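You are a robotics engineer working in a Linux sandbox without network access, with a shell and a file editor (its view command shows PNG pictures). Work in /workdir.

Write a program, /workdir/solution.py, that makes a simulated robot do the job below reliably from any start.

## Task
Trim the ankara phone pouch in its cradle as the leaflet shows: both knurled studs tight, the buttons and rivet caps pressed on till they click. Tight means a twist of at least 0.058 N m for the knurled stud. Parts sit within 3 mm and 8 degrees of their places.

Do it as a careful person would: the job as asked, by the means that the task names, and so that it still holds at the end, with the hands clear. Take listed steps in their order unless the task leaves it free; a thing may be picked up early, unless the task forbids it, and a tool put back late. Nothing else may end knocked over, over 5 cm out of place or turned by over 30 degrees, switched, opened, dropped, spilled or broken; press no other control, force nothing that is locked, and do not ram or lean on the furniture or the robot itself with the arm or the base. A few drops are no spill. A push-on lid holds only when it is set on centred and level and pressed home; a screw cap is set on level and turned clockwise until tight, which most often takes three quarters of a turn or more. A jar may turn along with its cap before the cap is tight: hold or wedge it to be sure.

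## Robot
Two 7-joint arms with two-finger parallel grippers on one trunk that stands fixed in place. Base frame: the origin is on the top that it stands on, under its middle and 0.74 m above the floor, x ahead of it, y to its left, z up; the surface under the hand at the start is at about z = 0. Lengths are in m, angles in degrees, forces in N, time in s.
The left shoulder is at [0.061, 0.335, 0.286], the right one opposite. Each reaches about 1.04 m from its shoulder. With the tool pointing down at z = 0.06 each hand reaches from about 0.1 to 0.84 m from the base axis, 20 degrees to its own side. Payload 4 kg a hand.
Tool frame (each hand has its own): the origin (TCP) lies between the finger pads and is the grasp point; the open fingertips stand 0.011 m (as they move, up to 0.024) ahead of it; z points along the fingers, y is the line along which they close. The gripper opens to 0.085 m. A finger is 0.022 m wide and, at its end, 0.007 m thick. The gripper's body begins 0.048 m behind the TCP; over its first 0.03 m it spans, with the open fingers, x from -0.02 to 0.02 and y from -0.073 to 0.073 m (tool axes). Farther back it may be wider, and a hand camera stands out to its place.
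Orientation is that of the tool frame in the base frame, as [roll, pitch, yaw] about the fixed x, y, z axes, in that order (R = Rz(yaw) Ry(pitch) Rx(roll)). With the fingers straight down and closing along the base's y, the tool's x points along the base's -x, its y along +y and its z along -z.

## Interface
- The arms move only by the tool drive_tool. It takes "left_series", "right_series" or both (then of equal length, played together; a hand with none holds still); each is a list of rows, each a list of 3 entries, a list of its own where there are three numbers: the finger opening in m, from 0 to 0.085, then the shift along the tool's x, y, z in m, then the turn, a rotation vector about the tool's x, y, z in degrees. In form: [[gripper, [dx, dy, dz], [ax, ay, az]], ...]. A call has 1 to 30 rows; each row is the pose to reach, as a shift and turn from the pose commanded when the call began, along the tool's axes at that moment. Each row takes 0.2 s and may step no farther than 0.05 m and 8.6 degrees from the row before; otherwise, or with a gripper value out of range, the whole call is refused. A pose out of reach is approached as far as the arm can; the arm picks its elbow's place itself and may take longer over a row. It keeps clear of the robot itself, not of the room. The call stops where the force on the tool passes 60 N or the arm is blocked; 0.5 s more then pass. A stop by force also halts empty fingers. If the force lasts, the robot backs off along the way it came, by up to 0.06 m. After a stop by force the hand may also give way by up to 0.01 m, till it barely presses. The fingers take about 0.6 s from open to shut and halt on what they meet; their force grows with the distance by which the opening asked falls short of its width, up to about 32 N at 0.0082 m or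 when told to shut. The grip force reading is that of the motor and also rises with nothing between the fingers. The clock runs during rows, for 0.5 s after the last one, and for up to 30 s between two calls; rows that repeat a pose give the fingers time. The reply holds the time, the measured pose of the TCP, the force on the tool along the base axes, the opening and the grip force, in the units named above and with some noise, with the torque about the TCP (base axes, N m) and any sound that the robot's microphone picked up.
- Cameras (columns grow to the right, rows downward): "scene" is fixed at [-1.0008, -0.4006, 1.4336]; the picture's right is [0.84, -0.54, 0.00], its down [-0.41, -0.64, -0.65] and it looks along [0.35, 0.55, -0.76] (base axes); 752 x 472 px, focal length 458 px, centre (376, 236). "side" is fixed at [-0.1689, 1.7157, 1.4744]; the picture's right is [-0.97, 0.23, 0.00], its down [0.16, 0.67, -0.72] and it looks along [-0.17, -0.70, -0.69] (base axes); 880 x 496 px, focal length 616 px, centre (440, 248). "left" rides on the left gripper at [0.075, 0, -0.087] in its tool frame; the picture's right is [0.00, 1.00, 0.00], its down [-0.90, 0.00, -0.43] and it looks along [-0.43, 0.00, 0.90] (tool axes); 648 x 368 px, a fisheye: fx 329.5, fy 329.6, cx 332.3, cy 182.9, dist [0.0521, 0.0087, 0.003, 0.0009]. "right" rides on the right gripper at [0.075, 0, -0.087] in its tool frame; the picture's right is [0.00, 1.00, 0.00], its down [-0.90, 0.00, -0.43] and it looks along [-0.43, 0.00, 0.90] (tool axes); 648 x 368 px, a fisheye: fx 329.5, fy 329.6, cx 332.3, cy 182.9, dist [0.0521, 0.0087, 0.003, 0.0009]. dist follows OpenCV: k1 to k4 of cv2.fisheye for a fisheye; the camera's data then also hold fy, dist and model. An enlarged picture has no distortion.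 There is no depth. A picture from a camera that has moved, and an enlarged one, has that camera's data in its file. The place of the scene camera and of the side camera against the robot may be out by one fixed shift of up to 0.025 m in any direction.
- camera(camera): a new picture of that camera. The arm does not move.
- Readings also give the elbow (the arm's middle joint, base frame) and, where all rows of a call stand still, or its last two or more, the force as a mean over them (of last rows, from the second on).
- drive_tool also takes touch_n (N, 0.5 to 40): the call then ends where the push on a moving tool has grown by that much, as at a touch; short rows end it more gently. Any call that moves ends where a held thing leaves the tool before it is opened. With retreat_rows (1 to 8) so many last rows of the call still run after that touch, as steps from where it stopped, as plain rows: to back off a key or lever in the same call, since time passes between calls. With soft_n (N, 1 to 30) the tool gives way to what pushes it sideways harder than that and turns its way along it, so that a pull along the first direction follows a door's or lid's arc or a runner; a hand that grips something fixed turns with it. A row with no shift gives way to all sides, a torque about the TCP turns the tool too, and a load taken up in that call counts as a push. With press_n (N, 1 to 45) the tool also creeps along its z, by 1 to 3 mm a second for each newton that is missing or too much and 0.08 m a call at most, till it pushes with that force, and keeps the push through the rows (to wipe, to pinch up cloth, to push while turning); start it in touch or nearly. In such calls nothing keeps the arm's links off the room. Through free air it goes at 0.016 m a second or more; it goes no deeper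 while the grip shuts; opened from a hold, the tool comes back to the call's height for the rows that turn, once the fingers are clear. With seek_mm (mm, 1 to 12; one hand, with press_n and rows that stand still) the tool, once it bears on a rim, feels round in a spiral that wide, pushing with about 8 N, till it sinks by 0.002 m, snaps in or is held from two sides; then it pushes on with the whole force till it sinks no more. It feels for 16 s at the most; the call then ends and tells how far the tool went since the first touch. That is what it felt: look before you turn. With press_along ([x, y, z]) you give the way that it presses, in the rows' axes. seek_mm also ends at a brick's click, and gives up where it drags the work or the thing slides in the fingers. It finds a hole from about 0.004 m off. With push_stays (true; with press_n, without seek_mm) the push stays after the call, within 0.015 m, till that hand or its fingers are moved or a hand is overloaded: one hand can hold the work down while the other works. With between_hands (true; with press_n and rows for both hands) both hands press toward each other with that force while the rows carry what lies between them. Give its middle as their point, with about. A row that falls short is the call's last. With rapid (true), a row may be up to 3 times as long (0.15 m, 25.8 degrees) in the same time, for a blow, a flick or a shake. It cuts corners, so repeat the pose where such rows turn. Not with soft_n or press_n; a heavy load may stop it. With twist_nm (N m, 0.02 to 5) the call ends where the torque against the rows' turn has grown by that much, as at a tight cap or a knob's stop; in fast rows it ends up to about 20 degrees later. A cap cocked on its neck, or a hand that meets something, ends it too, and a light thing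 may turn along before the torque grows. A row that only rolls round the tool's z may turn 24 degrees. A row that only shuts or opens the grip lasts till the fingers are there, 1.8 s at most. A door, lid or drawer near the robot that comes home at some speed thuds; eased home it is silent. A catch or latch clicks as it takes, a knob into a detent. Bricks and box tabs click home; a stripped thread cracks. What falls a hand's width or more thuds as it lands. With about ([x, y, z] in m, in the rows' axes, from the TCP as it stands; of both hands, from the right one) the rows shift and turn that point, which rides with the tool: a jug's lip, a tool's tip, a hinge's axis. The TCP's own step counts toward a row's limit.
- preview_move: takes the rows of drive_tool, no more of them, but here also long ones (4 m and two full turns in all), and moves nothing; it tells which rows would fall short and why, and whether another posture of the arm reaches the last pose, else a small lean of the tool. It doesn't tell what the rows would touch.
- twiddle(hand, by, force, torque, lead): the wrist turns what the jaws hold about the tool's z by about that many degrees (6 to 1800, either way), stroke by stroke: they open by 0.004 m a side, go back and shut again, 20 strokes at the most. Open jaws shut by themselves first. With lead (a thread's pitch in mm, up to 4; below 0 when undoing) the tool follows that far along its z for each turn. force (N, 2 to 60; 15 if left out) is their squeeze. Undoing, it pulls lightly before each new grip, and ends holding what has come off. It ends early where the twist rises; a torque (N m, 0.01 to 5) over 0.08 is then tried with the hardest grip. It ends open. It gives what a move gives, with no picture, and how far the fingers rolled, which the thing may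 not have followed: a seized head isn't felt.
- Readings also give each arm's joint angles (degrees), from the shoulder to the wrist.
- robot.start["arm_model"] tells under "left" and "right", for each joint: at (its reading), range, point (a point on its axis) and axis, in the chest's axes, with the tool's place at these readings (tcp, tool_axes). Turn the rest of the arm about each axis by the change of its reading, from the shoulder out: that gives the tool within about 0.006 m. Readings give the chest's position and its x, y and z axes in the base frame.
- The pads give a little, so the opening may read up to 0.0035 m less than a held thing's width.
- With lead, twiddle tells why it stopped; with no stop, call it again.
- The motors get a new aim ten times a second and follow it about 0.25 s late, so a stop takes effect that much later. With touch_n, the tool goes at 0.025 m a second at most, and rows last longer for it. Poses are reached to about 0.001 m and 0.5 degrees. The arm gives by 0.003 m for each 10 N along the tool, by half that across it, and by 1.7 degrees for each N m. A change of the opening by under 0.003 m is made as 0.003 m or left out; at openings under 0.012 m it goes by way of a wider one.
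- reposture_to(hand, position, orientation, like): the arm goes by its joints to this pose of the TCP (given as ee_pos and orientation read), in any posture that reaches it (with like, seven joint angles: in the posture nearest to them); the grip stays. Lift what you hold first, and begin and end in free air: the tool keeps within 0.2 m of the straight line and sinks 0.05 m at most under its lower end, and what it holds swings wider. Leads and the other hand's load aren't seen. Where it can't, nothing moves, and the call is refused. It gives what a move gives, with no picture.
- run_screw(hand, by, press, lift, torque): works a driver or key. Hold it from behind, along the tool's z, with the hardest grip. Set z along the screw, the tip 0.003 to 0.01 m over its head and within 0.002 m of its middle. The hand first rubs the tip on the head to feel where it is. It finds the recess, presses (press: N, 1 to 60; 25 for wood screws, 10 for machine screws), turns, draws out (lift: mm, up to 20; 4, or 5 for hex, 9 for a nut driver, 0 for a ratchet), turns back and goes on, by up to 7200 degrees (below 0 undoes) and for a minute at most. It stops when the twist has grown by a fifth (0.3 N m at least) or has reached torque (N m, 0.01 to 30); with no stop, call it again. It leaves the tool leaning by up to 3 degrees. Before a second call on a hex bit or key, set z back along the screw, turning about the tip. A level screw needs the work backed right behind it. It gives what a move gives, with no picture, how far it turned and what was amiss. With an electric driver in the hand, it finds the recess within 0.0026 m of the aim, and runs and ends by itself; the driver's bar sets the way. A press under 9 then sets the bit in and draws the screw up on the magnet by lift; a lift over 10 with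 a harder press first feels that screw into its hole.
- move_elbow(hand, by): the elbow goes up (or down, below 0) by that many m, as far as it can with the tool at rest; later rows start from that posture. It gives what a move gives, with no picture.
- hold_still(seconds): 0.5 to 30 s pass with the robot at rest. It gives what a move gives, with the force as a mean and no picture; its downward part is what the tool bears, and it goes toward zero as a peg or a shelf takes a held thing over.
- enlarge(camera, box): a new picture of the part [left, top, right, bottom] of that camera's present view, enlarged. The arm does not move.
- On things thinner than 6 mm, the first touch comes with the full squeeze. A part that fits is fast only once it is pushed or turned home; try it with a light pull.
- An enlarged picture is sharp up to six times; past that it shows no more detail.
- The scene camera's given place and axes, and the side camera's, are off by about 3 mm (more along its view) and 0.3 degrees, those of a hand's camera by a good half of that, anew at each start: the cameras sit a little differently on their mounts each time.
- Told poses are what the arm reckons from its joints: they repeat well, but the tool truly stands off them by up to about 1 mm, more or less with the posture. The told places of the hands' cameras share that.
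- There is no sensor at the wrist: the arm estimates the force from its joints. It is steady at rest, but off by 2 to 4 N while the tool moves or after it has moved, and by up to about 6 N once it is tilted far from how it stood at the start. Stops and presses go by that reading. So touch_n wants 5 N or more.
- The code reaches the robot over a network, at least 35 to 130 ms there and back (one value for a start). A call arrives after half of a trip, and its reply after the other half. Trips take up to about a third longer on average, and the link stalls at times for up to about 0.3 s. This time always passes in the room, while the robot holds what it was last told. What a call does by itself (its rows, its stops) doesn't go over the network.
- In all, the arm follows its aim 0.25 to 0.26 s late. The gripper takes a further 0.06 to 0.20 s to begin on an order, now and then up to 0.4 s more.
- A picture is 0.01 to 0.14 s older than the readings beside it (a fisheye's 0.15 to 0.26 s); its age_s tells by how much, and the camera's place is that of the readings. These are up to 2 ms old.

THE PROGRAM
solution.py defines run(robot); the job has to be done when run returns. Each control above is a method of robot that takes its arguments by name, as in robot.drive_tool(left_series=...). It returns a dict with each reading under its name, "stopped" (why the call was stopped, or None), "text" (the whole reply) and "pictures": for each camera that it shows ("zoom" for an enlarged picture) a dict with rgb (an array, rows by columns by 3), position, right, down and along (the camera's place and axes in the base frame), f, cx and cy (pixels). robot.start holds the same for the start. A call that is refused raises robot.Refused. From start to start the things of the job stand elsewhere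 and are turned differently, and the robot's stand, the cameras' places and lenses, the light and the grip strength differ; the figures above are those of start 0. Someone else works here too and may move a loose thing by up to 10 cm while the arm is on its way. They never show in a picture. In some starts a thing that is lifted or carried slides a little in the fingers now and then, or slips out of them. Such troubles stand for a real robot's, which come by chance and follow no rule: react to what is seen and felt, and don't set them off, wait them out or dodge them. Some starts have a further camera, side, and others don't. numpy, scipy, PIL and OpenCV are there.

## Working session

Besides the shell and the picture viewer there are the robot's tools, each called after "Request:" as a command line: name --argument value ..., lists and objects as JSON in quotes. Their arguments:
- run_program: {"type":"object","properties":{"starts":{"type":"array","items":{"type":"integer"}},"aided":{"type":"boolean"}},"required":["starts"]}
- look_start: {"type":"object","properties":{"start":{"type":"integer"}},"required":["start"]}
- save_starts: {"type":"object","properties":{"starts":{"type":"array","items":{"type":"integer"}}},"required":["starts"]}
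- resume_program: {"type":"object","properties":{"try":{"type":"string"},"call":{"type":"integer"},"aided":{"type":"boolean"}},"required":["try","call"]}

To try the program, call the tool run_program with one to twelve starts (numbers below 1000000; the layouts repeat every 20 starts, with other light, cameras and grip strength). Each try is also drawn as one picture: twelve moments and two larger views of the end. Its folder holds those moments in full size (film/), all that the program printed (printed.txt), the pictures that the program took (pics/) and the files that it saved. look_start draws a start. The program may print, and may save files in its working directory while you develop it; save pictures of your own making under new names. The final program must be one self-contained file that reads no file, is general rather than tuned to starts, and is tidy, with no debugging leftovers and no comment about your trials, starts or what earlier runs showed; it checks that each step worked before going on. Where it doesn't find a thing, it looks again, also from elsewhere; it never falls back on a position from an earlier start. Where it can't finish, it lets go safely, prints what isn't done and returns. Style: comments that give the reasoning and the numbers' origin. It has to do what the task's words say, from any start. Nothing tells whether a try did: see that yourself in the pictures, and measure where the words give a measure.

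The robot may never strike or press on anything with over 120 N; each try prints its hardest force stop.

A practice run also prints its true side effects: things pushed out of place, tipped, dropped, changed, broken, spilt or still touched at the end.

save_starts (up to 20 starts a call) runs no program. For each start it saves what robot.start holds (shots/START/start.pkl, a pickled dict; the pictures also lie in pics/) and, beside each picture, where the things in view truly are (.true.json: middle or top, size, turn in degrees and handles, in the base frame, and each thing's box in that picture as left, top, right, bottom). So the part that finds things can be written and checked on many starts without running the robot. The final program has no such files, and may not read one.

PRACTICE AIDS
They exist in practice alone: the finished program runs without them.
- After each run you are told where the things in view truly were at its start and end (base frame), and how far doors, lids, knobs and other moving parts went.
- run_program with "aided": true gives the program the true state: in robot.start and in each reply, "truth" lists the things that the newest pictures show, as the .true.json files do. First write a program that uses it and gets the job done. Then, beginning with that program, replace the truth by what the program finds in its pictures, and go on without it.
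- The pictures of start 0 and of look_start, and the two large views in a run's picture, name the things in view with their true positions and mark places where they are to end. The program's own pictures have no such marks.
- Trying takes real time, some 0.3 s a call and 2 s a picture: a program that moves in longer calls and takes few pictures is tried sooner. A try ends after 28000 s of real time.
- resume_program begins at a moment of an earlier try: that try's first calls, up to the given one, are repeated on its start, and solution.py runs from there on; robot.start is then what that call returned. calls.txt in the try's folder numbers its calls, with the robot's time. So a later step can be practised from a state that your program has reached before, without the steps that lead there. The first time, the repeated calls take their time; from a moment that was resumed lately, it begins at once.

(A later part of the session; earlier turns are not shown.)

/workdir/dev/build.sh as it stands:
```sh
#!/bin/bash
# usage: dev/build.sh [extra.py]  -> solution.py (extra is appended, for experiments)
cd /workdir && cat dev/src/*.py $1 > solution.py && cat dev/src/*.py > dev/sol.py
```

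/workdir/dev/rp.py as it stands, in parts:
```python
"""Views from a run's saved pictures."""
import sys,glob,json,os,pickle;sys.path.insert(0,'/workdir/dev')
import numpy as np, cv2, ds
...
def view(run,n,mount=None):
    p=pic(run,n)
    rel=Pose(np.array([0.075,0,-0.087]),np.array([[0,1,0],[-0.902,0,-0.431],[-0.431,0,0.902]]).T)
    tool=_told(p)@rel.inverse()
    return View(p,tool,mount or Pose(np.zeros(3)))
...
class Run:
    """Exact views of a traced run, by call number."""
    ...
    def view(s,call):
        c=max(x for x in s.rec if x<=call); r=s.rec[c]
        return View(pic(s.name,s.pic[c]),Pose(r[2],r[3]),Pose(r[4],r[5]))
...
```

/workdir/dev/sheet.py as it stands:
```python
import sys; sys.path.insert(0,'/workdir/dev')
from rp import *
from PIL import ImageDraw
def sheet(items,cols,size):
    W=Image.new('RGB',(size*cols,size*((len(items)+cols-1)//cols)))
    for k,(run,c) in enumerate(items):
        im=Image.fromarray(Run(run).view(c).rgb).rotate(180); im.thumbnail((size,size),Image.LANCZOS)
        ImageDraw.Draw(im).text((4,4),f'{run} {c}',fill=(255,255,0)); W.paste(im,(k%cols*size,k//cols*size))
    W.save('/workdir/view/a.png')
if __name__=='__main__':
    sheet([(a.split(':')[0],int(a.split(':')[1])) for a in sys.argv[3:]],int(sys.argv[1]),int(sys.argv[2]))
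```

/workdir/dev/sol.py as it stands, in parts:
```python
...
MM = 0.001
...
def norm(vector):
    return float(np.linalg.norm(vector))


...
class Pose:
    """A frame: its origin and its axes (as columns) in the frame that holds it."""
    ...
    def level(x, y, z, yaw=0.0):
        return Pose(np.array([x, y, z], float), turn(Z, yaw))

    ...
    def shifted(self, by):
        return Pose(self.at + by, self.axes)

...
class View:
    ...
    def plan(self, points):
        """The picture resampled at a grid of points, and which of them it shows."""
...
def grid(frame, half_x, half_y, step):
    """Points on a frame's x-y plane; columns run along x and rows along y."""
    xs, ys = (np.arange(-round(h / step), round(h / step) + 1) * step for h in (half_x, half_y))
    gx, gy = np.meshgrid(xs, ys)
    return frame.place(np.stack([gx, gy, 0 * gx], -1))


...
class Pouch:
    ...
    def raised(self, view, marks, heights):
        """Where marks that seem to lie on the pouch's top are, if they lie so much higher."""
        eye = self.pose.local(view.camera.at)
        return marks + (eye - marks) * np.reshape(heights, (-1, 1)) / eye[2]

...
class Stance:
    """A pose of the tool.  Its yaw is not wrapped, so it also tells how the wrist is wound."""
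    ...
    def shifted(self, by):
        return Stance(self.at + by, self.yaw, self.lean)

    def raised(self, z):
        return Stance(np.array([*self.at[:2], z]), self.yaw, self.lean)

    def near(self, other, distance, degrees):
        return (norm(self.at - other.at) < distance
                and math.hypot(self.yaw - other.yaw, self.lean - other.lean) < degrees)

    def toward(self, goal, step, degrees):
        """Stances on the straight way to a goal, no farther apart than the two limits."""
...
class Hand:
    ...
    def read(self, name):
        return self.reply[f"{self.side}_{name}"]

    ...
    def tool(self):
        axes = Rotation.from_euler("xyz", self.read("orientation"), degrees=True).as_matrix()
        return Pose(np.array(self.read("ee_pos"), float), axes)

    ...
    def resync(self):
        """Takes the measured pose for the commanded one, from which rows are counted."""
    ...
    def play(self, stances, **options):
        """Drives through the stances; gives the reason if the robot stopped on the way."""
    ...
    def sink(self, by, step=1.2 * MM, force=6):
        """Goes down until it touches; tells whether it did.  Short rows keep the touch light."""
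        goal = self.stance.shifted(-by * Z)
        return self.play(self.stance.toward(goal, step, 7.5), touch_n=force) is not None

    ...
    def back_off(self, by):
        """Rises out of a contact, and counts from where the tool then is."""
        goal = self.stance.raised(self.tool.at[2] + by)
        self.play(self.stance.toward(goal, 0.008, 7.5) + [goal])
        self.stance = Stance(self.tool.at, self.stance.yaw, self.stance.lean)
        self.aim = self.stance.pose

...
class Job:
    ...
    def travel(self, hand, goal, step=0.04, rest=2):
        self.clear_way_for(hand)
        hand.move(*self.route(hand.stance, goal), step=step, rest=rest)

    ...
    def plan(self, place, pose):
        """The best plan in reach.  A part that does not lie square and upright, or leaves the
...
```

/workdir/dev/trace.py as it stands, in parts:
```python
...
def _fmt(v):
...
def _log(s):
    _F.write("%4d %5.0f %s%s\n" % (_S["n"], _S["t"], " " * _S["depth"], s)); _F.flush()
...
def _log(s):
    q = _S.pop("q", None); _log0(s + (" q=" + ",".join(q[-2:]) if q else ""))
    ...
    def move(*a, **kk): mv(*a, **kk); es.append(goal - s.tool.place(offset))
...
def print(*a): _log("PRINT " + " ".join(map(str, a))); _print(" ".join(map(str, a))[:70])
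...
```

Request:
run_program --starts '[21,24,27,30,33,35]' --aided true

```text
start 21: the program ran to its end; ended at 1804 s after 1391 calls; force stops 0; side effects: none; picture: runs/019_start21/film.png
truly, at the start (base frame, m): dotted pocket band middle [0.377, 0.34, 0.019], turned -90.0 degrees; yellow closing tab middle [0.287, -0.041, 0.019], turned -90.0 degrees; strap loop middle [0.362, -0.024, 0.019], turned -90.0 degrees; strap loop middle [0.362, -0.119, 0.019], turned -90.0 degrees; knurled stud middle [0.221, -0.142, 0.015], turned -71.0 degrees; knurled stud middle [0.402, -0.137, 0.015], turned 8.0 degrees; rivet cap middle [0.407, 0.415, 0.021], turned -90.0 degrees; rivet cap middle [0.352, 0.415, 0.021], turned -90.0 degrees; large button middle [0.287, -0.115, 0.023], turned -90.0 degrees; green covered button middle [0.272, 0.36, 0.022], turned -90.0 degrees; orange covered button middle [0.272, 0.415, 0.022], turned -90.0 degrees; white covered button middle [0.272, 0.305, 0.022], turned -90.0 degrees; stiffened phone pouch middle [0.302, 0.15, 0.025], turned -90.0 degrees; pouch work board middle [0.342, 0.15, 0.01], turned -90.0 degrees; pouch leaflet middle [0.61, 0.125, 0.133], turned -86.0 degrees; folded green pouch middle [0.26, 0.75, 0.009], turned -86.0 degrees
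truly, at the end (base frame, m): dotted pocket band middle [0.303, 0.21, 0.029], turned -90.0 degrees; yellow closing tab middle [0.302, 0.097, 0.029], turned -90.0 degrees; strap loop middle [0.337, 0.095, 0.029], turned -90.0 degrees; strap loop middle [0.268, 0.095, 0.029], turned -90.0 degrees; knurled stud middle [0.338, 0.099, 0.041], turned -10.0 degrees; knurled stud middle [0.268, 0.099, 0.041], turned 114.0 degrees; rivet cap middle [0.269, 0.21, 0.035], turned -114.0 degrees; rivet cap middle [0.337, 0.21, 0.035], turned -90.0 degrees; large button middle [0.303, 0.114, 0.037], turned -77.0 degrees; green covered button middle [0.272, 0.161, 0.032], turned -161.0 degrees; orange covered button middle [0.303, 0.161, 0.032], turned -92.0 degrees; white covered button middle [0.334, 0.161, 0.032], turned -90.0 degrees; folded green pouch middle [0.26, 0.75, 0.009], turned -86.0 degrees; folded orange pouch middle [0.16, 0.715, 0.009], turned -96.0 degrees; coiled strap middle [0.061, 0.731, 0.009], turned 90.0 degrees; pink mailer right lid wing middle [0.283, 0.943, 0.002], turned to 0.0 degrees (shut 90.0, open 0.0)
truly, parts that move: pink mailer right lid wing turns from 90 (shut) to 0 (open) degrees: 0 at the start, 0 to 0 on the way, 0 at the end

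start 24: the program ran to its end; ended at 749 s after 483 calls; force stops 0; side effects: none; picture: runs/019_start24/film.png
truly, at the start (base frame, m): dotted pocket band middle [0.327, 0.39, 0.019], turned -90.0 degrees; yellow closing tab middle [0.237, 0.009, 0.019], turned -90.0 degrees; strap loop middle [0.312, 0.026, 0.019], turned -90.0 degrees; strap loop middle [0.312, -0.069, 0.019], turned -90.0 degrees; knurled stud middle [0.176, -0.193, 0.006], turned 97.0 degrees; knurled stud middle [0.146, 0.152, 0.006], turned 167.0 degrees; rivet cap middle [0.357, 0.465, 0.021], turned -90.0 degrees; rivet cap middle [0.302, 0.465, 0.021], turned -90.0 degrees; large button middle [0.237, -0.065, 0.023], turned -90.0 degrees; green covered button middle [0.222, 0.41, 0.022], turned -90.0 degrees; orange covered button middle [0.222, 0.465, 0.022], turned -90.0 degrees; white covered button middle [0.222, 0.355, 0.022], turned -90.0 degrees; pouch work board middle [0.292, 0.2, 0.01], turned -90.0 degrees; stiffened phone pouch middle [0.252, 0.2, 0.025], turned -90.0 degrees; pouch leaflet middle [0.543, 0.251, 0.133], turned -90.0 degrees; folded green pouch middle [0.21, 0.8, 0.009], turned -86.0 degrees
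truly, at the end (base frame, m): dotted pocket band middle [0.327, 0.39, 0.019], turned -90.0 degrees; yellow closing tab middle [0.237, 0.009, 0.019], turned -90.0 degrees; strap loop middle [0.287, 0.143, 0.029], turned -90.0 degrees; strap loop middle [0.303, -0.069, 0.017], turned -89.0 degrees; knurled stud middle [0.176, -0.193, 0.006], turned 97.0 degrees; knurled stud middle [0.146, 0.152, 0.006], turned 167.0 degrees; rivet cap middle [0.357, 0.465, 0.021], turned -90.0 degrees; rivet cap middle [0.302, 0.465, 0.021], turned -90.0 degrees; large button middle [0.237, -0.065, 0.023], turned -90.0 degrees; green covered button middle [0.222, 0.41, 0.022], turned -90.0 degrees; orange covered button middle [0.222, 0.465, 0.022], turned -90.0 degrees; white covered button middle [0.222, 0.355, 0.022], turned -90.0 degrees; folded green pouch middle [0.21, 0.8, 0.009], turned -86.0 degrees; folded orange pouch middle [0.11, 0.765, 0.009], turned -96.0 degrees
failed strap-35

start 27: the program ran to its end; ended at 740 s after 537 calls; force stops 0; side effects: none; picture: runs/019_start27/film.png
truly, at the start (base frame, m): dotted pocket band middle [0.377, 0.44, 0.019], turned -90.0 degrees; yellow closing tab middle [0.287, 0.059, 0.019], turned -90.0 degrees; strap loop middle [0.362, 0.076, 0.019], turned -90.0 degrees; strap loop middle [0.362, -0.019, 0.019], turned -90.0 degrees; knurled stud middle [0.403, -0.117, 0.006], turned -88.0 degrees; knurled stud middle [0.428, 0.113, 0.015], turned 85.0 degrees; rivet cap middle [0.407, 0.515, 0.021], turned -90.0 degrees; rivet cap middle [0.352, 0.515, 0.021], turned -90.0 degrees; large button middle [0.287, -0.015, 0.023], turned -90.0 degrees; green covered button middle [0.272, 0.46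, 0.022], turned -90.0 degrees; orange covered button middle [0.272, 0.515, 0.022], turned -90.0 degrees; white covered button middle [0.272, 0.405, 0.022], turned -90.0 degrees; stiffened phone pouch middle [0.302, 0.25, 0.025], turned -90.0 degrees; pouch work board middle [0.342, 0.25, 0.01], turned -90.0 degrees; pouch leaflet middle [0.608, 0.258, 0.133], turned -92.0 degrees
truly, at the end (base frame, m): dotted pocket band middle [0.377, 0.44, 0.019], turned -90.0 degrees; yellow closing tab middle [0.288, 0.059, 0.019], turned -90.0 degrees; strap loop middle [0.339, 0.193, 0.029], turned -89.0 degrees; strap loop middle [0.278, 0.184, 0.039], turned -92.0 degrees; knurled stud middle [0.403, -0.117, 0.006], turned -88.0 degrees; knurled stud middle [0.429, 0.113, 0.015], turned 85.0 degrees; rivet cap middle [0.407, 0.515, 0.021], turned -90.0 degrees; rivet cap middle [0.352, 0.515, 0.021], turned -90.0 degrees; large button middle [0.288, -0.015, 0.023], turned -90.0 degrees; green covered button middle [0.272, 0.46, 0.022], turned -90.0 degrees; orange covered button middle [0.272, 0.515, 0.022], turned -90.0 degrees; white covered button middle [0.272, 0.405, 0.022], turned -90.0 degrees; folded green pouch middle [0.26, 0.85, 0.009], turned -86.0 degrees; folded orange pouch middle [0.16, 0.815, 0.009], turned -96.0 degrees
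failed strap-35

start 30: the program ran to its end; ended at 1266 s after 967 calls; force stops 0; side effects: none; picture: runs/019_start30/film.png
truly, at the start (base frame, m): dotted pocket band middle [0.377, 0.34, 0.019], turned -90.0 degrees; yellow closing tab middle [0.287, -0.041, 0.019], turned -90.0 degrees; strap loop middle [0.362, -0.024, 0.019], turned -90.0 degrees; strap loop middle [0.362, -0.119, 0.019], turned -90.0 degrees; knurled stud middle [0.4, -0.14, 0.015], turned -103.0 degrees; knurled stud middle [0.241, -0.138, 0.015], turned -63.0 degrees; rivet cap middle [0.407, 0.415, 0.021], turned -90.0 degrees; rivet cap middle [0.352, 0.415, 0.021], turned -90.0 degrees; large button middle [0.287, -0.115, 0.023], turned -90.0 degrees; green covered button middle [0.272, 0.36, 0.022], turned -90.0 degrees; orange covered button middle [0.272, 0.415, 0.022], turned -90.0 degrees; white covered button middle [0.272, 0.305, 0.022], turned -90.0 degrees; stiffened phone pouch middle [0.302, 0.15, 0.025], turned -90.0 degrees; pouch work board middle [0.342, 0.15, 0.01], turned -90.0 degrees; pouch leaflet middle [0.6, 0.199, 0.133], turned -88.0 degrees
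truly, at the end (base frame, m): dotted pocket band middle [0.377, 0.34, 0.019], turned -90.0 degrees; yellow closing tab middle [0.292, 0.016, 0.017], turned -84.0 degrees; strap loop middle [0.338, 0.094, 0.029], turned -89.0 degrees; strap loop middle [0.269, 0.094, 0.029], turned -89.0 degrees; knurled stud middle [0.268, 0.098, 0.041], turned -116.0 degrees; knurled stud middle [0.338, 0.098, 0.041], turned -51.0 degrees; rivet cap middle [0.407, 0.415, 0.021], turned -90.0 degrees; rivet cap middle [0.352, 0.415, 0.021], turned -90.0 degrees; large button middle [0.287, -0.115, 0.023], turned -90.0 degrees; green covered button middle [0.272, 0.36, 0.022], turned -90.0 degrees; orange covered button middle [0.272, 0.415, 0.022], turned -90.0 degrees; white covered button middle [0.272, 0.305, 0.022], turned -90.0 degrees; folded green pouch middle [0.26, 0.75, 0.009], turned -86.0 degrees; folded orange pouch middle [0.16, 0.715, 0.009], turned -96.0 degrees; coiled strap middle [0.061, 0.731, 0.009], turned 90.0 degrees; pink mailer right lid wing middle [0.283, 0.943, 0.002], turned to 0.0 degrees (shut 90.0, open 0.0)
truly, parts that move: pink mailer right lid wing turns from 90 (shut) to 0 (open) degrees: 0 at the start, 0 to 0 on the way, 0 at the end
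failed closing0

start 33: the program ran to its end; ended at 595 s after 436 calls; force stops 0; side effects: none; picture: runs/019_start33/film.png
truly, at the start (base frame, m): dotted pocket band middle [0.377, 0.34, 0.019], turned -90.0 degrees; yellow closing tab middle [0.287, -0.041, 0.019], turned -90.0 degrees; strap loop middle [0.362, -0.024, 0.019], turned -90.0 degrees; strap loop middle [0.362, -0.119, 0.019], turned -90.0 degrees; knurled stud middle [0.406, -0.158, 0.015], turned 53.0 degrees; knurled stud middle [0.229, -0.075, 0.015], turned 32.0 degrees; rivet cap middle [0.407, 0.415, 0.021], turned -90.0 degrees; rivet cap middle [0.352, 0.415, 0.021], turned -90.0 degrees; large button middle [0.287, -0.115, 0.023], turned -90.0 degrees; green covered button middle [0.272, 0.36, 0.022], turned -90.0 degrees; orange covered button middle [0.272, 0.415, 0.022], turned -90.0 degrees; white covered button middle [0.272, 0.305, 0.022], turned -90.0 degrees; stiffened phone pouch middle [0.302, 0.15, 0.025], turned -90.0 degrees; pouch work board middle [0.342, 0.15, 0.01], turned -90.0 degrees; pouch leaflet middle [0.61, 0.123, 0.133], turned -84.0 degrees; folded green pouch middle [0.26, 0.75, 0.009], turned -86.0 degrees
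truly, at the end (base frame, m): dotted pocket band middle [0.377, 0.34, 0.019], turned -90.0 degrees; yellow closing tab middle [0.286, -0.041, 0.019], turned -90.0 degrees; strap loop middle [0.337, 0.094, 0.029], turned -90.0 degrees; strap loop middle [0.336, -0.043, 0.011], turned -91.0 degrees; knurled stud middle [0.406, -0.158, 0.015], turned 53.0 degrees; knurled stud middle [0.229, -0.075, 0.015], turned 32.0 degrees; rivet cap middle [0.407, 0.415, 0.021], turned -90.0 degrees; rivet cap middle [0.352, 0.415, 0.021], turned -90.0 degrees; large button middle [0.287, -0.115, 0.023], turned -90.0 degrees; green covered button middle [0.272, 0.36, 0.022], turned -90.0 degrees; orange covered button middle [0.272, 0.415, 0.022], turned -90.0 degrees; white covered button middle [0.272, 0.305, 0.022], turned -90.0 degrees; folded green pouch middle [0.26, 0.75, 0.009], turned -86.0 degrees; folded orange pouch middle [0.16, 0.715, 0.009], turned -96.0 degrees; coiled strap middle [0.06, 0.731, 0.009], turned 90.0 degrees; pink mailer right lid wing middle [0.283, 0.943, 0.002], turned to 0.0 degrees (shut 90.0, open 0.0)
truly, parts that move: pink mailer right lid wing turns from 90 (shut) to 0 (open) degrees: 0 at the start, 0 to 0 on the way, 0 at the end
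failed strap-35

start 35: the program ran to its end; ended at 1129 s after 825 calls; force stops 0; side effects: none; picture: runs/019_start35/film.png
truly, at the start (base frame, m): dotted pocket band middle [0.377, 0.39, 0.019], turned -90.0 degrees; yellow closing tab middle [0.287, 0.009, 0.019], turned -90.0 degrees; strap loop middle [0.362, 0.026, 0.019], turned -90.0 degrees; strap loop middle [0.362, -0.069, 0.019], turned -90.0 degrees; knurled stud middle [0.186, -0.045, 0.006], turned -70.0 degrees; knurled stud middle [0.425, 0.105, 0.015], turned -157.0 degrees; rivet cap middle [0.407, 0.465, 0.021], turned -90.0 degrees; rivet cap middle [0.352, 0.465, 0.021], turned -90.0 degrees; large button middle [0.287, -0.065, 0.023], turned -90.0 degrees; green covered button middle [0.272, 0.41, 0.022], turned -90.0 degrees; orange covered button middle [0.272, 0.465, 0.022], turned -90.0 degrees; white covered button middle [0.272, 0.355, 0.022], turned -90.0 degrees; stiffened phone pouch middle [0.302, 0.2, 0.025], turned -90.0 degrees; pouch work board middle [0.342, 0.2, 0.01], turned -90.0 degrees; pouch leaflet middle [0.61, 0.234, 0.133], turned -86.0 degrees
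truly, at the end (base frame, m): dotted pocket band middle [0.377, 0.39, 0.019], turned -90.0 degrees; yellow closing tab middle [0.287, 0.042, 0.016], turned -95.0 degrees; strap loop middle [0.338, 0.144, 0.029], turned -90.0 degrees; strap loop middle [0.269, 0.144, 0.029], turned -89.0 degrees; knurled stud middle [0.268, 0.148, 0.041], turned 158.0 degrees; knurled stud middle [0.338, 0.148, 0.041], turned -158.0 degrees; rivet cap middle [0.407, 0.465, 0.021], turned -90.0 degrees; rivet cap middle [0.352, 0.465, 0.021], turned -90.0 degrees; large button middle [0.287, -0.065, 0.023], turned -90.0 degrees; green covered button middle [0.272, 0.41, 0.022], turned -90.0 degrees; orange covered button middle [0.272, 0.465, 0.022], turned -90.0 degrees; white covered button middle [0.272, 0.355, 0.022], turned -90.0 degrees; folded green pouch middle [0.26, 0.8, 0.009], turned -86.0 degrees; folded orange pouch middle [0.16, 0.765, 0.009], turned -96.0 degrees; coiled strap middle [0.06, 0.781, 0.009], turned 90.0 degrees
failed closing0
```

```bash
cd /workdir; cat > dev/fail.sh <<'EOF'
#!/bin/bash
# the last injected drop of a run, briefly
f=/workdir/runs/$1/trace.txt
n=$(grep -an INJECT $f | tail -1 | cut -d: -f1)
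tail -n +$n $f | grep -a "INJECT\|measure\|plan \|refit\|Mishap\|RESULT\|hold \|lower\|lay_down" | grep -av "injected" | sed 's/\[V,V\] //g; s/ mount [^]]*\]//; s/ cpu[0-9.]*//; s/\[60, [0-9]*, 9\] y90.0 t0//; s/  */ /g' | cut -c1-${3:-175} | head -${2:-14}
EOF
chmod +x dev/fail.sh; for s in 24 27 30 33 35; do echo "== $s"; dev/fail.sh 019_start$s 11; done
```

```text
== 24
 186 292 INJECT strap at S(309.0,-56.8,90.0 y-90 l0)
 232 352 measure strap [217.1, 152.2, 29.0] -> None TRUE [287, 143, 29] y-90.0 t0 [303, -69, 17] y-89.0 t37 [10, 781, 9] y90.0 t0
 238 363 measure strap [299.5, -58.9, 21.0] -> P(304.4,-59.8,15.7 y-88.8 t36.5) TRUE [287, 143, 29] y-90.0 t0 [303, -69, 17] y-89.0 t37 [10, 781, 9] y90.0 t0 q=0.47,0.28
 239 363 plan strap-35 P(304.4,-59.8,15.7 y-88.8 t36.5) -> Plan(54.3 right S(303.3,-64.2,37.6 y-88 l20) S(358.1,256.6,72.2 y-145 l15) a0 BENCH)
 241 368 refit R strap P(304.4,-59.8,15.7 y-88.8 t36.5) 0.0045 -> P(304.6,-60.0,15.7 y-88.9 t36.5) TRUE [287, 143, 29] y-90.0 t0 [303, -69, 17] y-89.0 t37 [10, 781, 9] y90.0 t
 243 372 PRINT Mishap: the fingers met something beside the strap loop
 289 438 measure strap [217.1, 152.4, 28.8] -> None TRUE [287, 143, 29] y-90.0 t0 [303, -69, 17] y-89.0 t37 [10, 781, 9] y90.0 t0
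 295 453 measure strap [302.3, -61.1, 21.0] -> P(304.6,-59.6,15.3 y-88.8 t37.1) TRUE [287, 143, 29] y-90.0 t0 [303, -69, 17] y-89.0 t37 [10, 781, 9] y90.0 t0 q=0.41,0.31
 297 462 plan strap-35 P(304.6,-59.6,15.3 y-88.8 t37.1) -> Plan(54.1 left S(303.5,-64.0,37.0 y-268 l-20) S(365.9,265.0,72.2 y-125 l-15) a0 BENCH)
 299 468 refit L strap P(304.6,-59.6,15.3 y-88.8 t37.1) 0.0045 -> P(302.5,-60.8,15.3 y-88.8 t37.1) TRUE [287, 143, 29] y-90.0 t0 [303, -69, 17] y-89.0 t37 [10, 781, 9] y90.0 t
 303 473 PRINT Mishap: the fingers met something beside the strap loop
== 27
 185 275 INJECT strap at S(266.1,203.5,90.0 y-90 l0)
 231 332 measure strap [266.9, 201.0, 28.7] -> None TRUE [337, 193, 29] y-90.0 t0 [274, 184, 36] y-91.0 t46 q=0.28,0.26
 237 338 measure strap [271.1, 194.5, 21.0] -> None TRUE [337, 193, 29] y-90.0 t0 [274, 184, 36] y-91.0 t46 q=0.37,0.25
 243 344 measure strap [277.1, 338.5, 21.0] -> None TRUE [337, 193, 29] y-90.0 t0 [274, 184, 36] y-91.0 t46 
 249 349 measure strap [325.1, 338.5, 21.0] -> None TRUE [337, 193, 29] y-90.0 t0 [274, 184, 36] y-91.0 t46 q=0.31,0.24
 254 357 measure strap [241.1, 350.5, 21.0] -> None TRUE [337, 193, 29] y-90.0 t0 [274, 184, 36] y-91.0 t46 
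 254 357 PRINT Mishap: no loose strap loop is to be seen
 298 414 measure strap [266.7, 201.0, 28.8] -> P(271.0,192.8,34.0 y88.7 t49.6) TRUE [337, 193, 29] y-90.0 t0 [274, 184, 36] y-91.0 t46 q=0.30,0.19
 300 422 plan strap-35 P(271.0,192.8,34.0 y88.7 t49.6) -> Plan(33.9 right S(272.4,189.8,51.8 y-92 l0) S(412.2,249.8,73.1 y-145 l0) a0 BENCH)
 302 427 refit R strap P(271.0,192.8,34.0 y88.7 t49.6) 0.0045 -> P(272.7,192.0,34.0 y88.6 t49.6) TRUE [337, 193, 29] y-90.0 t0 [274, 184, 36] y-91.0 t46 q=0.66
 310 437 hold R -> None at [271.9, 192.0, 34.0] gap 12.5 F 2 W [-3.8, 1.4, 0.8] held [2.6, 0.0, 16.0]
== 30
 692 903 INJECT closing at S(293.3,30.5,90.0 y-175 l0)
 738 956 measure closing [302.7, 96.4, 29.0] -> None TRUE [292, 16, 17] y-84.0 t10
 743 961 measure closing [290.3, 15.4, 21.0] -> P(290.4,16.1,15.0 y-84.0 t9.7) TRUE [292, 16, 17] y-84.0 t10 q=0.54,0.32
 745 967 plan closing0 P(290.4,16.1,15.0 y-84.0 t9.7) -> Plan(53.7 right S(282.5,15.0,30.8 y-174 l30) S(409.7,143.4,61.7 y-115 l30) a0 BENCH)
 747 972 refit R closing P(290.4,16.1,15.0 y-84.0 t9.7) 0.0045 -> P(292.0,16.8,15.0 y-84.1 t9.7) TRUE [292, 16, 17] y-84.0 t10 q=0.89
 749 975 PRINT Mishap: the fingers met something beside the closing tab
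 790 1030 measure closing [302.1, 97.2, 29.0] -> None TRUE [292, 16, 17] y-84.0 t10
 795 1034 measure closing [291.8, 14.2, 21.0] -> P(291.8,15.8,14.2 y-83.7 t10.3) TRUE [292, 16, 17] y-84.0 t10 q=0.46,0.31
 797 1042 plan closing0 P(291.8,15.8,14.2 y-83.7 t10.3) -> Plan(53.2 right S(296.5,16.0,29.1 y-174 l-20) S(417.1,152.1,63.2 y-145 l-15) a0 BENCH)
 799 1046 refit R closing P(291.8,15.8,14.2 y-83.7 t10.3) 0.0045 -> P(291.7,16.6,14.2 y-84.5 t10.3) TRUE [292, 16, 17] y-84.0 t10 q=0.67
 801 1049 PRINT Mishap: the fingers met something beside the closing tab
== 33
 149 194 INJECT strap at S(324.1,-21.9,90.0 y-90 l0)
 195 253 measure strap [266.9, 102.5, 28.7] -> None TRUE [337, 94, 29] y-90.0 t0 [333, -44, 11] y-90.0 t0 
 201 263 measure strap [328.9, -38.9, 21.0] -> P(332.9,-34.7,9.0 y-89.6 t0.0) TRUE [337, 94, 29] y-90.0 t0 [333, -44, 11] y-90.0 t0 q=0.92,0.67
 202 263 plan strap-35 P(332.9,-34.7,9.0 y-89.6 t0.0) -> Plan(19.3 right S(332.9,-31.7,34.5 y-90 l0) S(268.2,106.2,52.4 y-90 l0) a0)
 204 270 refit R strap P(332.9,-34.7,9.0 y-89.6 t0.0) 0.0045 -> P(332.8,-34.7,9.0 y-89.6 t0.0) TRUE [337, 94, 29] y-90.0 t0 [333, -44, 11] y-90.0 t0 q=0.95
 210 276 !! hold Trouble: the strap loop is not in the fingers
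 210 276 PRINT Mishap: the strap loop is not in the fingers
 251 329 measure strap [266.9, 102.3, 28.7] -> None TRUE [337, 94, 29] y-90.0 t0 [336, -43, 11] y-91.0 t0 
 257 343 measure strap [336.3, -34.9, 21.0] -> P(336.1,-33.9,9.0 y-90.7 t0.0) TRUE [337, 94, 29] y-90.0 t0 [336, -43, 11] y-91.0 t0 q=0.95,0.94
 259 351 plan strap-35 P(336.1,-33.9,9.0 y-90.7 t0.0) -> Plan(23.8 left S(336.1,-30.9,34.5 y-91 l0) S(268.0,106.0,53.2 y-90 l0) a0)
 261 356 refit L strap P(336.1,-33.9,9.0 y-90.7 t0.0) 0.0045 -> P(337.3,-33.5,9.0 y-91.0 t0.0) TRUE [337, 94, 29] y-90.0 t0 [336, -43, 11] y-91.0 t0 q=0.95
== 35
 540 756 INJECT closing at S(288.9,52.0,90.0 y-184 l0)
 586 810 measure closing [302.9, 145.9, 28.9] -> None TRUE [287, 42, 16] y-95.0 t9
 591 814 measure closing [287.5, 38.1, 21.0] -> P(287.1,41.2,14.3 y-94.8 t8.3) TRUE [287, 42, 16] y-95.0 t9 q=0.51,0.36
 592 814 plan closing0 P(287.1,41.2,14.3 y-94.8 t8.3) -> Plan(39.7 left S(292.2,41.1,30.4 y-185 l-20) S(417.4,198.5,63.1 y-215 l-15) a0 BENCH)
 594 821 refit L closing P(287.1,41.2,14.3 y-94.8 t8.3) 0.0045 -> P(287.3,40.6,14.3 y-95.5 t8.3) TRUE [287, 42, 16] y-95.0 t9 q=0.76
 597 825 PRINT Mishap: the fingers met something beside the closing tab
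 638 880 measure closing [302.7, 146.5, 29.0] -> None TRUE [287, 42, 16] y-95.0 t9
 643 884 measure closing [287.3, 38.2, 21.0] -> P(287.2,41.4,13.3 y-94.8 t8.6) TRUE [287, 42, 16] y-95.0 t9 q=0.49,0.38
 645 892 plan closing0 P(287.2,41.4,13.3 y-94.8 t8.6) -> Plan(47.4 right S(292.2,41.2,29.1 y-185 l-20) S(417.9,201.2,63.1 y-175 l-15) a0 BENCH)
 647 896 refit R closing P(287.2,41.4,13.3 y-94.8 t8.6) 0.0045 -> P(286.4,41.0,13.3 y-95.1 t8.6) TRUE [287, 42, 16] y-95.0 t9 q=0.64
 650 900 PRINT Mishap: the fingers met something beside the closing tab
```

```bash
cd /workdir && python3 dev/sheet.py 4 400 019_start24:237 019_start24:238 019_start27:236 019_start27:237 019_start30:742 019_start30:743 019_start33:201 019_start35:591
```

```text
(no output)
```

View /workdir/view/a.png

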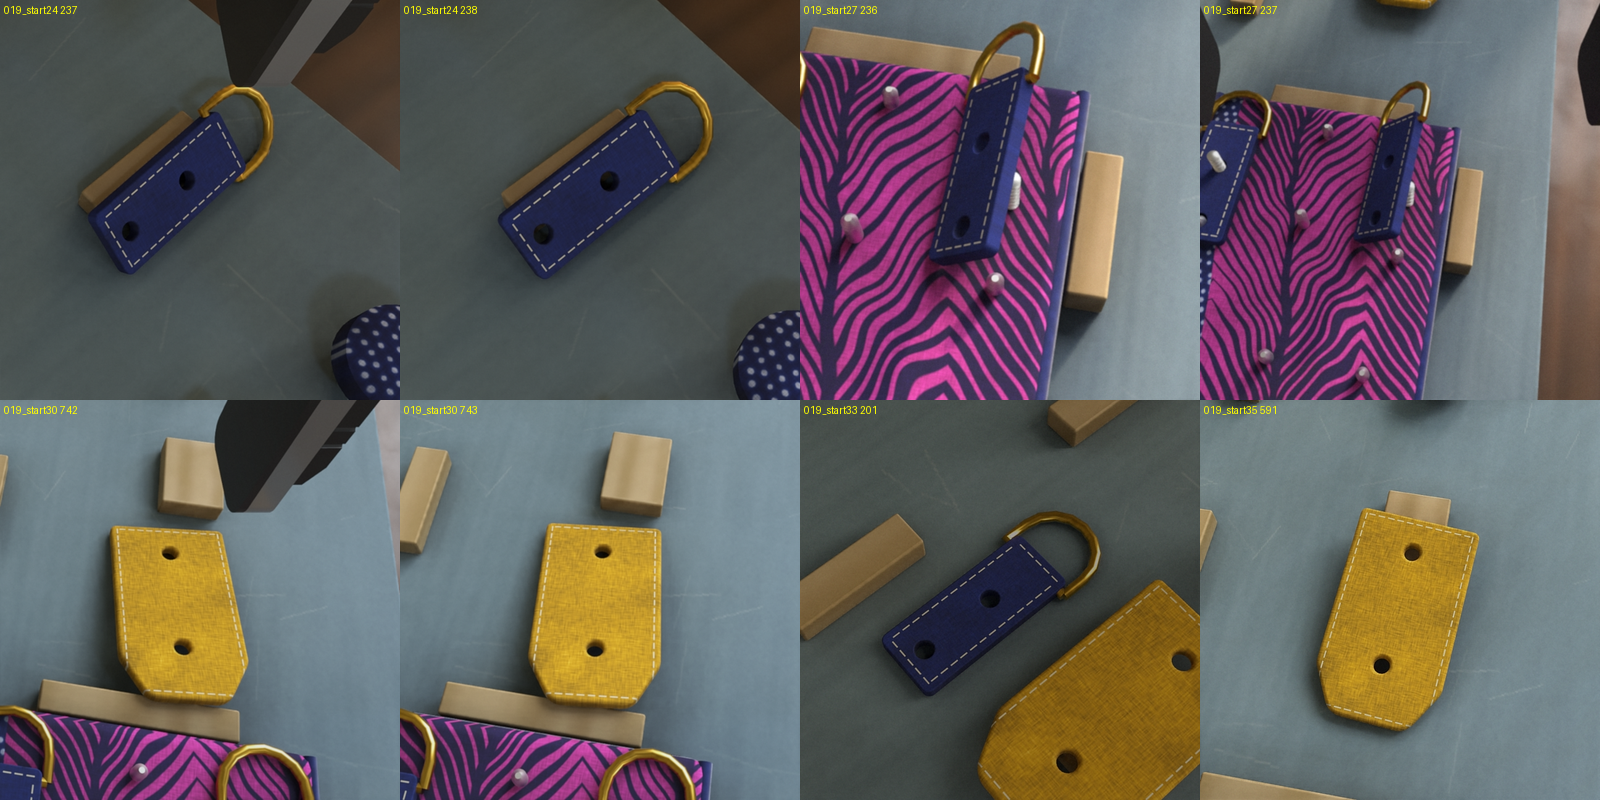

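```bash
cd /workdir && cat > dev/x_drag.py <<'EOF'


def _experiment(robot):
    job = Job(robot)
    def where(hand, key, near):
        hand.gap = 0.0
        hand.move(hand.stance.raised(0.14))
        r = robot.camera(camera="scene"); r2 = robot.camera(camera=hand.side)
        ts = [t for t in list(r["truth"]) + list(r2["truth"]) if key in t["name"]]
        t = min(ts, key=lambda t: norm(np.array(t["centre"][:2]) - near[:2]))
        _log("  %s at %s yaw %s tilt %s; board %s" % (key, t["centre"], t["yaw"], t.get("tilt"), [t["centre"] for t in r["truth"] if "board" in t["name"]]))
        return np.array(t["centre"])
    for hand, key, at, moves in ((job.right, "tab", (.287, -.041), [(-25, 0, 4), (-25, 0, 4), (0, -30, 4), (0, 30, 6)]),
                                 (job.right, "strap", (.362, -.024), [(10, 0, 4), (25, 0, 4), (20, 0, 3), (0, -30, 6)]),
                                 (job.left, "band", (.377, .34), [(28, 0, 4), (25, 0, 4), (0, -30, 4), (0, -30, 6)])):
        at = np.array([*at, 0.0])
        hand.gap = 0.0
        job.travel(hand, Stance(at + [0, 0, 0.14], hand.easy_yaw))
        for dx, dy, force in moves:
            at = where(hand, key, at)
            hand.move(Stance(at + [0, 0, 0.04], hand.stance.yaw))
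            touched = hand.sink(0.025)
            z = hand.tool.at[2]
            goal = hand.stance.shifted(np.array([dx, dy, 0]) * MM)
            st = hand.play(hand.stance.toward(goal, 0.004, 7.5), press_n=force)
            _log("drag %s %s touched %s z %.1f -> %s F %s stop %s" % (key, (dx, dy, force), touched, z * 1000, _fmt(hand.tool.at), hand.read("wrist_force"), st))
            hand.resync(); hand.back_off(0.02)
        where(hand, key, at)
EOF
dev/build.sh "dev/trace.py dev/x_drag.py"
cat > /tmp/st.py <<'EOF'
import sys; sys.path.insert(0,'/workdir/dev')
from rp import *
R=Run('018_start14')
# survey after the drop of the last cap: every stand is empty
cs=[c for c in sorted(R.rec) if 567<c<=598]
out=[]
for name,(x,y),h in (('right',(.325,-.02),(.085,.105)),('left',(.34,.41),(.095,.085))):
    best=[]
    for c in cs:
        v=R.view(c)
        if v.dist is not None: continue
        pts=grid(Pose.level(x,y,.017),*h,0.3*MM); rgb,sh=v.plan(pts)
        d=np.array([x,y,.017])-v.camera.at
        best.append((sh.mean()-0.3*np.hypot(*d[:2])/abs(d[2]),c,rgb))
    _,c,rgb=max(best,key=lambda t:t[0]); rgb=rgb.copy()
    for k in range(0,rgb.shape[1],100): cv2.line(rgb,(k,0),(k,8),(255,0,0)); cv2.putText(rgb,'%.0f'%((x-h[0])*1000+k*.3),(k+2,20),0,.4,(255,255,0))
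    for k in range(0,rgb.shape[0],100): cv2.line(rgb,(0,k),(8,k),(255,0,0)); cv2.putText(rgb,'%.0f'%((y-h[1])*1000+k*.3),(10,k+4),0,.4,(255,255,0))
    out.append(np.pad(rgb,((0,701-rgb.shape[0]),(0,0),(0,0)))); print(name,c,rgb.shape)
Image.fromarray(np.hstack(out)).save('/workdir/view/a.png')
EOF
python3 /tmp/st.py
```

```text
right 576 (701, 567, 3)
left 597 (567, 635, 3)
```

Request:
run_program --starts '[0]' --aided true

```text
start 0: the program ran to its end; ended at 130 s after 98 calls; force stops 0; side effects: none; picture: runs/020_start0/film.png
truly, at the start (base frame, m): dotted pocket band middle [0.377, 0.34, 0.019], turned -90.0 degrees; yellow closing tab middle [0.287, -0.041, 0.019], turned -90.0 degrees; strap loop middle [0.362, -0.024, 0.019], turned -90.0 degrees; strap loop middle [0.362, -0.119, 0.019], turned -90.0 degrees; knurled stud middle [0.439, 0.242, 0.015], turned -71.0 degrees; knurled stud middle [0.499, 0.212, 0.006], turned 173.0 degrees; rivet cap middle [0.407, 0.415, 0.021], turned -90.0 degrees; rivet cap middle [0.352, 0.415, 0.021], turned -90.0 degrees; large button middle [0.287, -0.115, 0.023], turned -90.0 degrees; green covered button middle [0.272, 0.36, 0.022], turned -90.0 degrees; orange covered button middle [0.272, 0.415, 0.022], turned -90.0 degrees; white covered button middle [0.272, 0.305, 0.022], turned -90.0 degrees; stiffened phone pouch middle [0.302, 0.15, 0.025], turned -90.0 degrees; pouch work board middle [0.342, 0.15, 0.01], turned -90.0 degrees; pouch leaflet middle [0.624, 0.129, 0.133], turned -89.0 degrees; folded green pouch middle [0.26, 0.75, 0.009], turned -86.0 degrees
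truly, at the end (base frame, m): dotted pocket band middle [0.394, 0.327, 0.019], turned -87.0 degrees; yellow closing tab middle [0.272, -0.039, 0.018], turned -90.0 degrees; strap loop middle [0.395, -0.043, 0.011], turned -89.0 degrees; strap loop middle [0.362, -0.119, 0.019], turned -90.0 degrees; knurled stud middle [0.439, 0.242, 0.015], turned -71.0 degrees; knurled stud middle [0.499, 0.212, 0.006], turned 173.0 degrees; rivet cap middle [0.407, 0.415, 0.021], turned -90.0 degrees; rivet cap middle [0.352, 0.415, 0.021], turned -90.0 degrees; large button middle [0.287, -0.115, 0.023], turned -90.0 degrees; green covered button middle [0.272, 0.36, 0.022], turned -90.0 degrees; orange covered button middle [0.272, 0.415, 0.022], turned -90.0 degrees; white covered button middle [0.272, 0.305, 0.022], turned -90.0 degrees; pouch work board middle [0.342, 0.15, 0.01], turned -90.0 degrees; stiffened phone pouch middle [0.302, 0.15, 0.025], turned -90.0 degrees; pouch leaflet middle [0.624, 0.129, 0.133], turned -89.0 degrees
truly, parts that move: pink mailer right lid wing turns from 90 (shut) to 0 (open) degrees: 0 at the start, 0 to 0 on the way, 0 at the end
```

View /workdir/view/a.png

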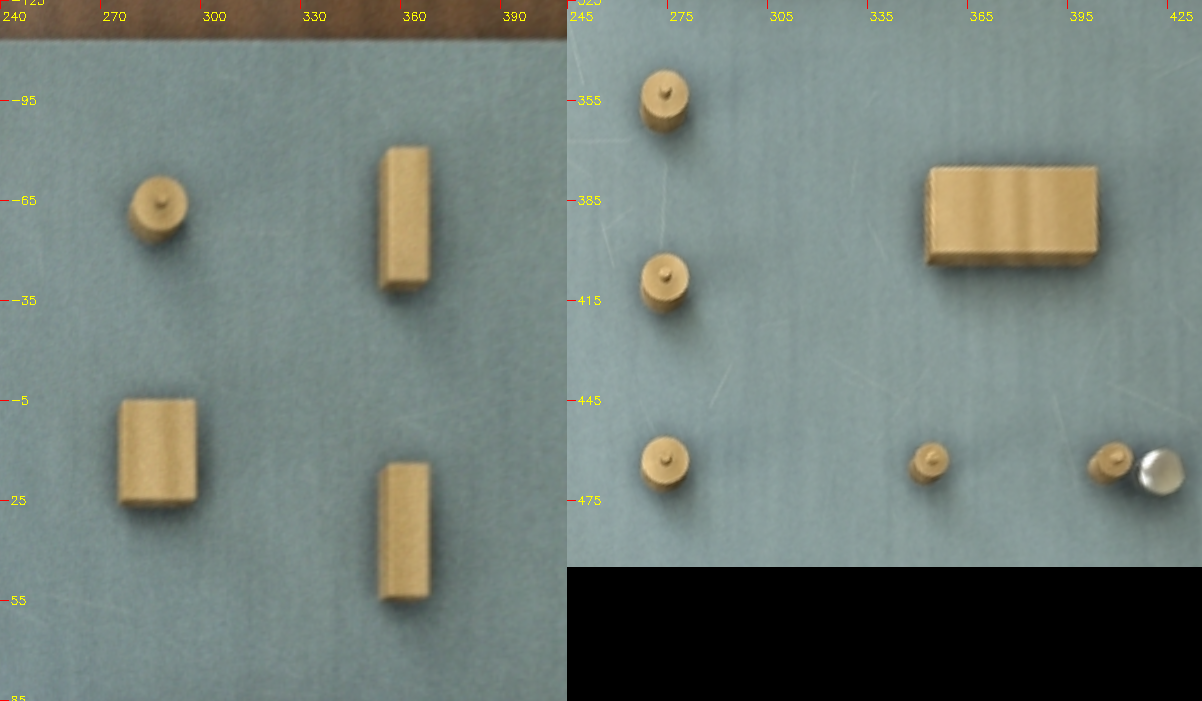

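```bash
cd /workdir && grep -av "drive_tool" runs/020_start0/trace.txt | cut -c1-170
```

```text
   5    10   tab at [0.287, -0.041, 0.019] yaw -90.0 tilt 0; board [[0.342, 0.15, 0.01]]
   8    17 drag tab (-25, 0, 4) touched True z 44.7 -> [262.4, -41.0, 43.7] F [0.3, 0.7, 1.4] stop None
  12    19   tab at [0.274, -0.04, 0.019] yaw -90.0 tilt 22; board [[0.342, 0.15, 0.01]]
  15    26 drag tab (-25, 0, 4) touched True z 44.8 -> [248.0, -40.1, 39.0] F [1.3, 0.3, 1.0] stop None
  19    29   tab at [0.27, -0.04, 0.017] yaw -90.0 tilt 18; board [[0.342, 0.15, 0.01]]
  22    35 drag tab (0, -30, 4) touched True z 44.8 -> [271.0, -67.9, 44.6] F [0.3, 3.7, 5.5] stop None
  26    38   tab at [0.271, -0.056, 0.017] yaw -91.0 tilt 19; board [[0.342, 0.15, 0.01]]
  29    45 drag tab (0, 30, 6) touched True z 44.8 -> [270.9, -27.1, 44.9] F [1.0, -3.9, 7.5] stop None
  33    47   tab at [0.272, -0.039, 0.018] yaw -90.0 tilt 20; board [[0.342, 0.15, 0.01]]
  37    50   strap at [0.362, -0.024, 0.019] yaw -90.0 tilt 0; board [[0.342, 0.15, 0.01]]
  40    56 drag strap (10, 0, 4) touched True z 44.5 -> [370.3, -24.2, 44.7] F [-3.5, 1.3, 4.2] stop None
  44    58   strap at [0.371, -0.024, 0.017] yaw -91.0 tilt 39; board [[0.342, 0.15, 0.01]]
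  47    65 drag strap (25, 0, 4) touched True z 44.7 -> [394.9, -23.8, 36.6] F [-2.7, 0.6, 4.6] stop None
  51    67   strap at [0.381, -0.023, 0.011] yaw -89.0 tilt 0; board [[0.342, 0.15, 0.01]]
  54    74 drag strap (20, 0, 3) touched True z 36.8 -> [400.3, -22.2, 36.8] F [-1.8, 0.9, 1.6] stop None
  58    76   strap at [0.393, -0.023, 0.011] yaw -89.0 tilt 0; board [[0.342, 0.15, 0.01]]
  61    84 drag strap (0, -30, 6) touched True z 36.7 -> [394.0, -49.1, 36.7] F [1.5, 4.2, 6.3] stop None
  65    86   strap at [0.395, -0.043, 0.011] yaw -89.0 tilt 0; board [[0.342, 0.15, 0.01]]
  70    93   band at [0.377, 0.34, 0.019] yaw -90.0 tilt 0; board [[0.342, 0.15, 0.01]]
  73   100 drag band (28, 0, 4) touched True z 44.9 -> [403.4, 340.2, 44.8] F [-2.5, 0.5, 5.1] stop None
  77   102   band at [0.387, 0.34, 0.019] yaw -90.0 tilt 0; board [[0.342, 0.15, 0.01]]
  80   109 drag band (25, 0, 4) touched True z 44.9 -> [411.0, 339.8, 45.0] F [-3.5, 0.0, 4.7] stop None
  84   111   band at [0.394, 0.339, 0.019] yaw -90.0 tilt 0; board [[0.342, 0.15, 0.01]]
  87   118 drag band (0, -30, 4) touched True z 44.9 -> [393.5, 308.7, 42.5] F [2.1, 1.0, 1.1] stop None
  91   121   band at [0.394, 0.333, 0.019] yaw -89.0 tilt 0; board [[0.342, 0.15, 0.01]]
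  94   128 drag band (0, -30, 6) touched True z 45.1 -> [394.4, 302.7, 41.2] F [1.3, 0.4, 1.2] stop None
  98   130   band at [0.394, 0.327, 0.019] yaw -87.0 tilt 18; board [[0.342, 0.15, 0.01]]
```

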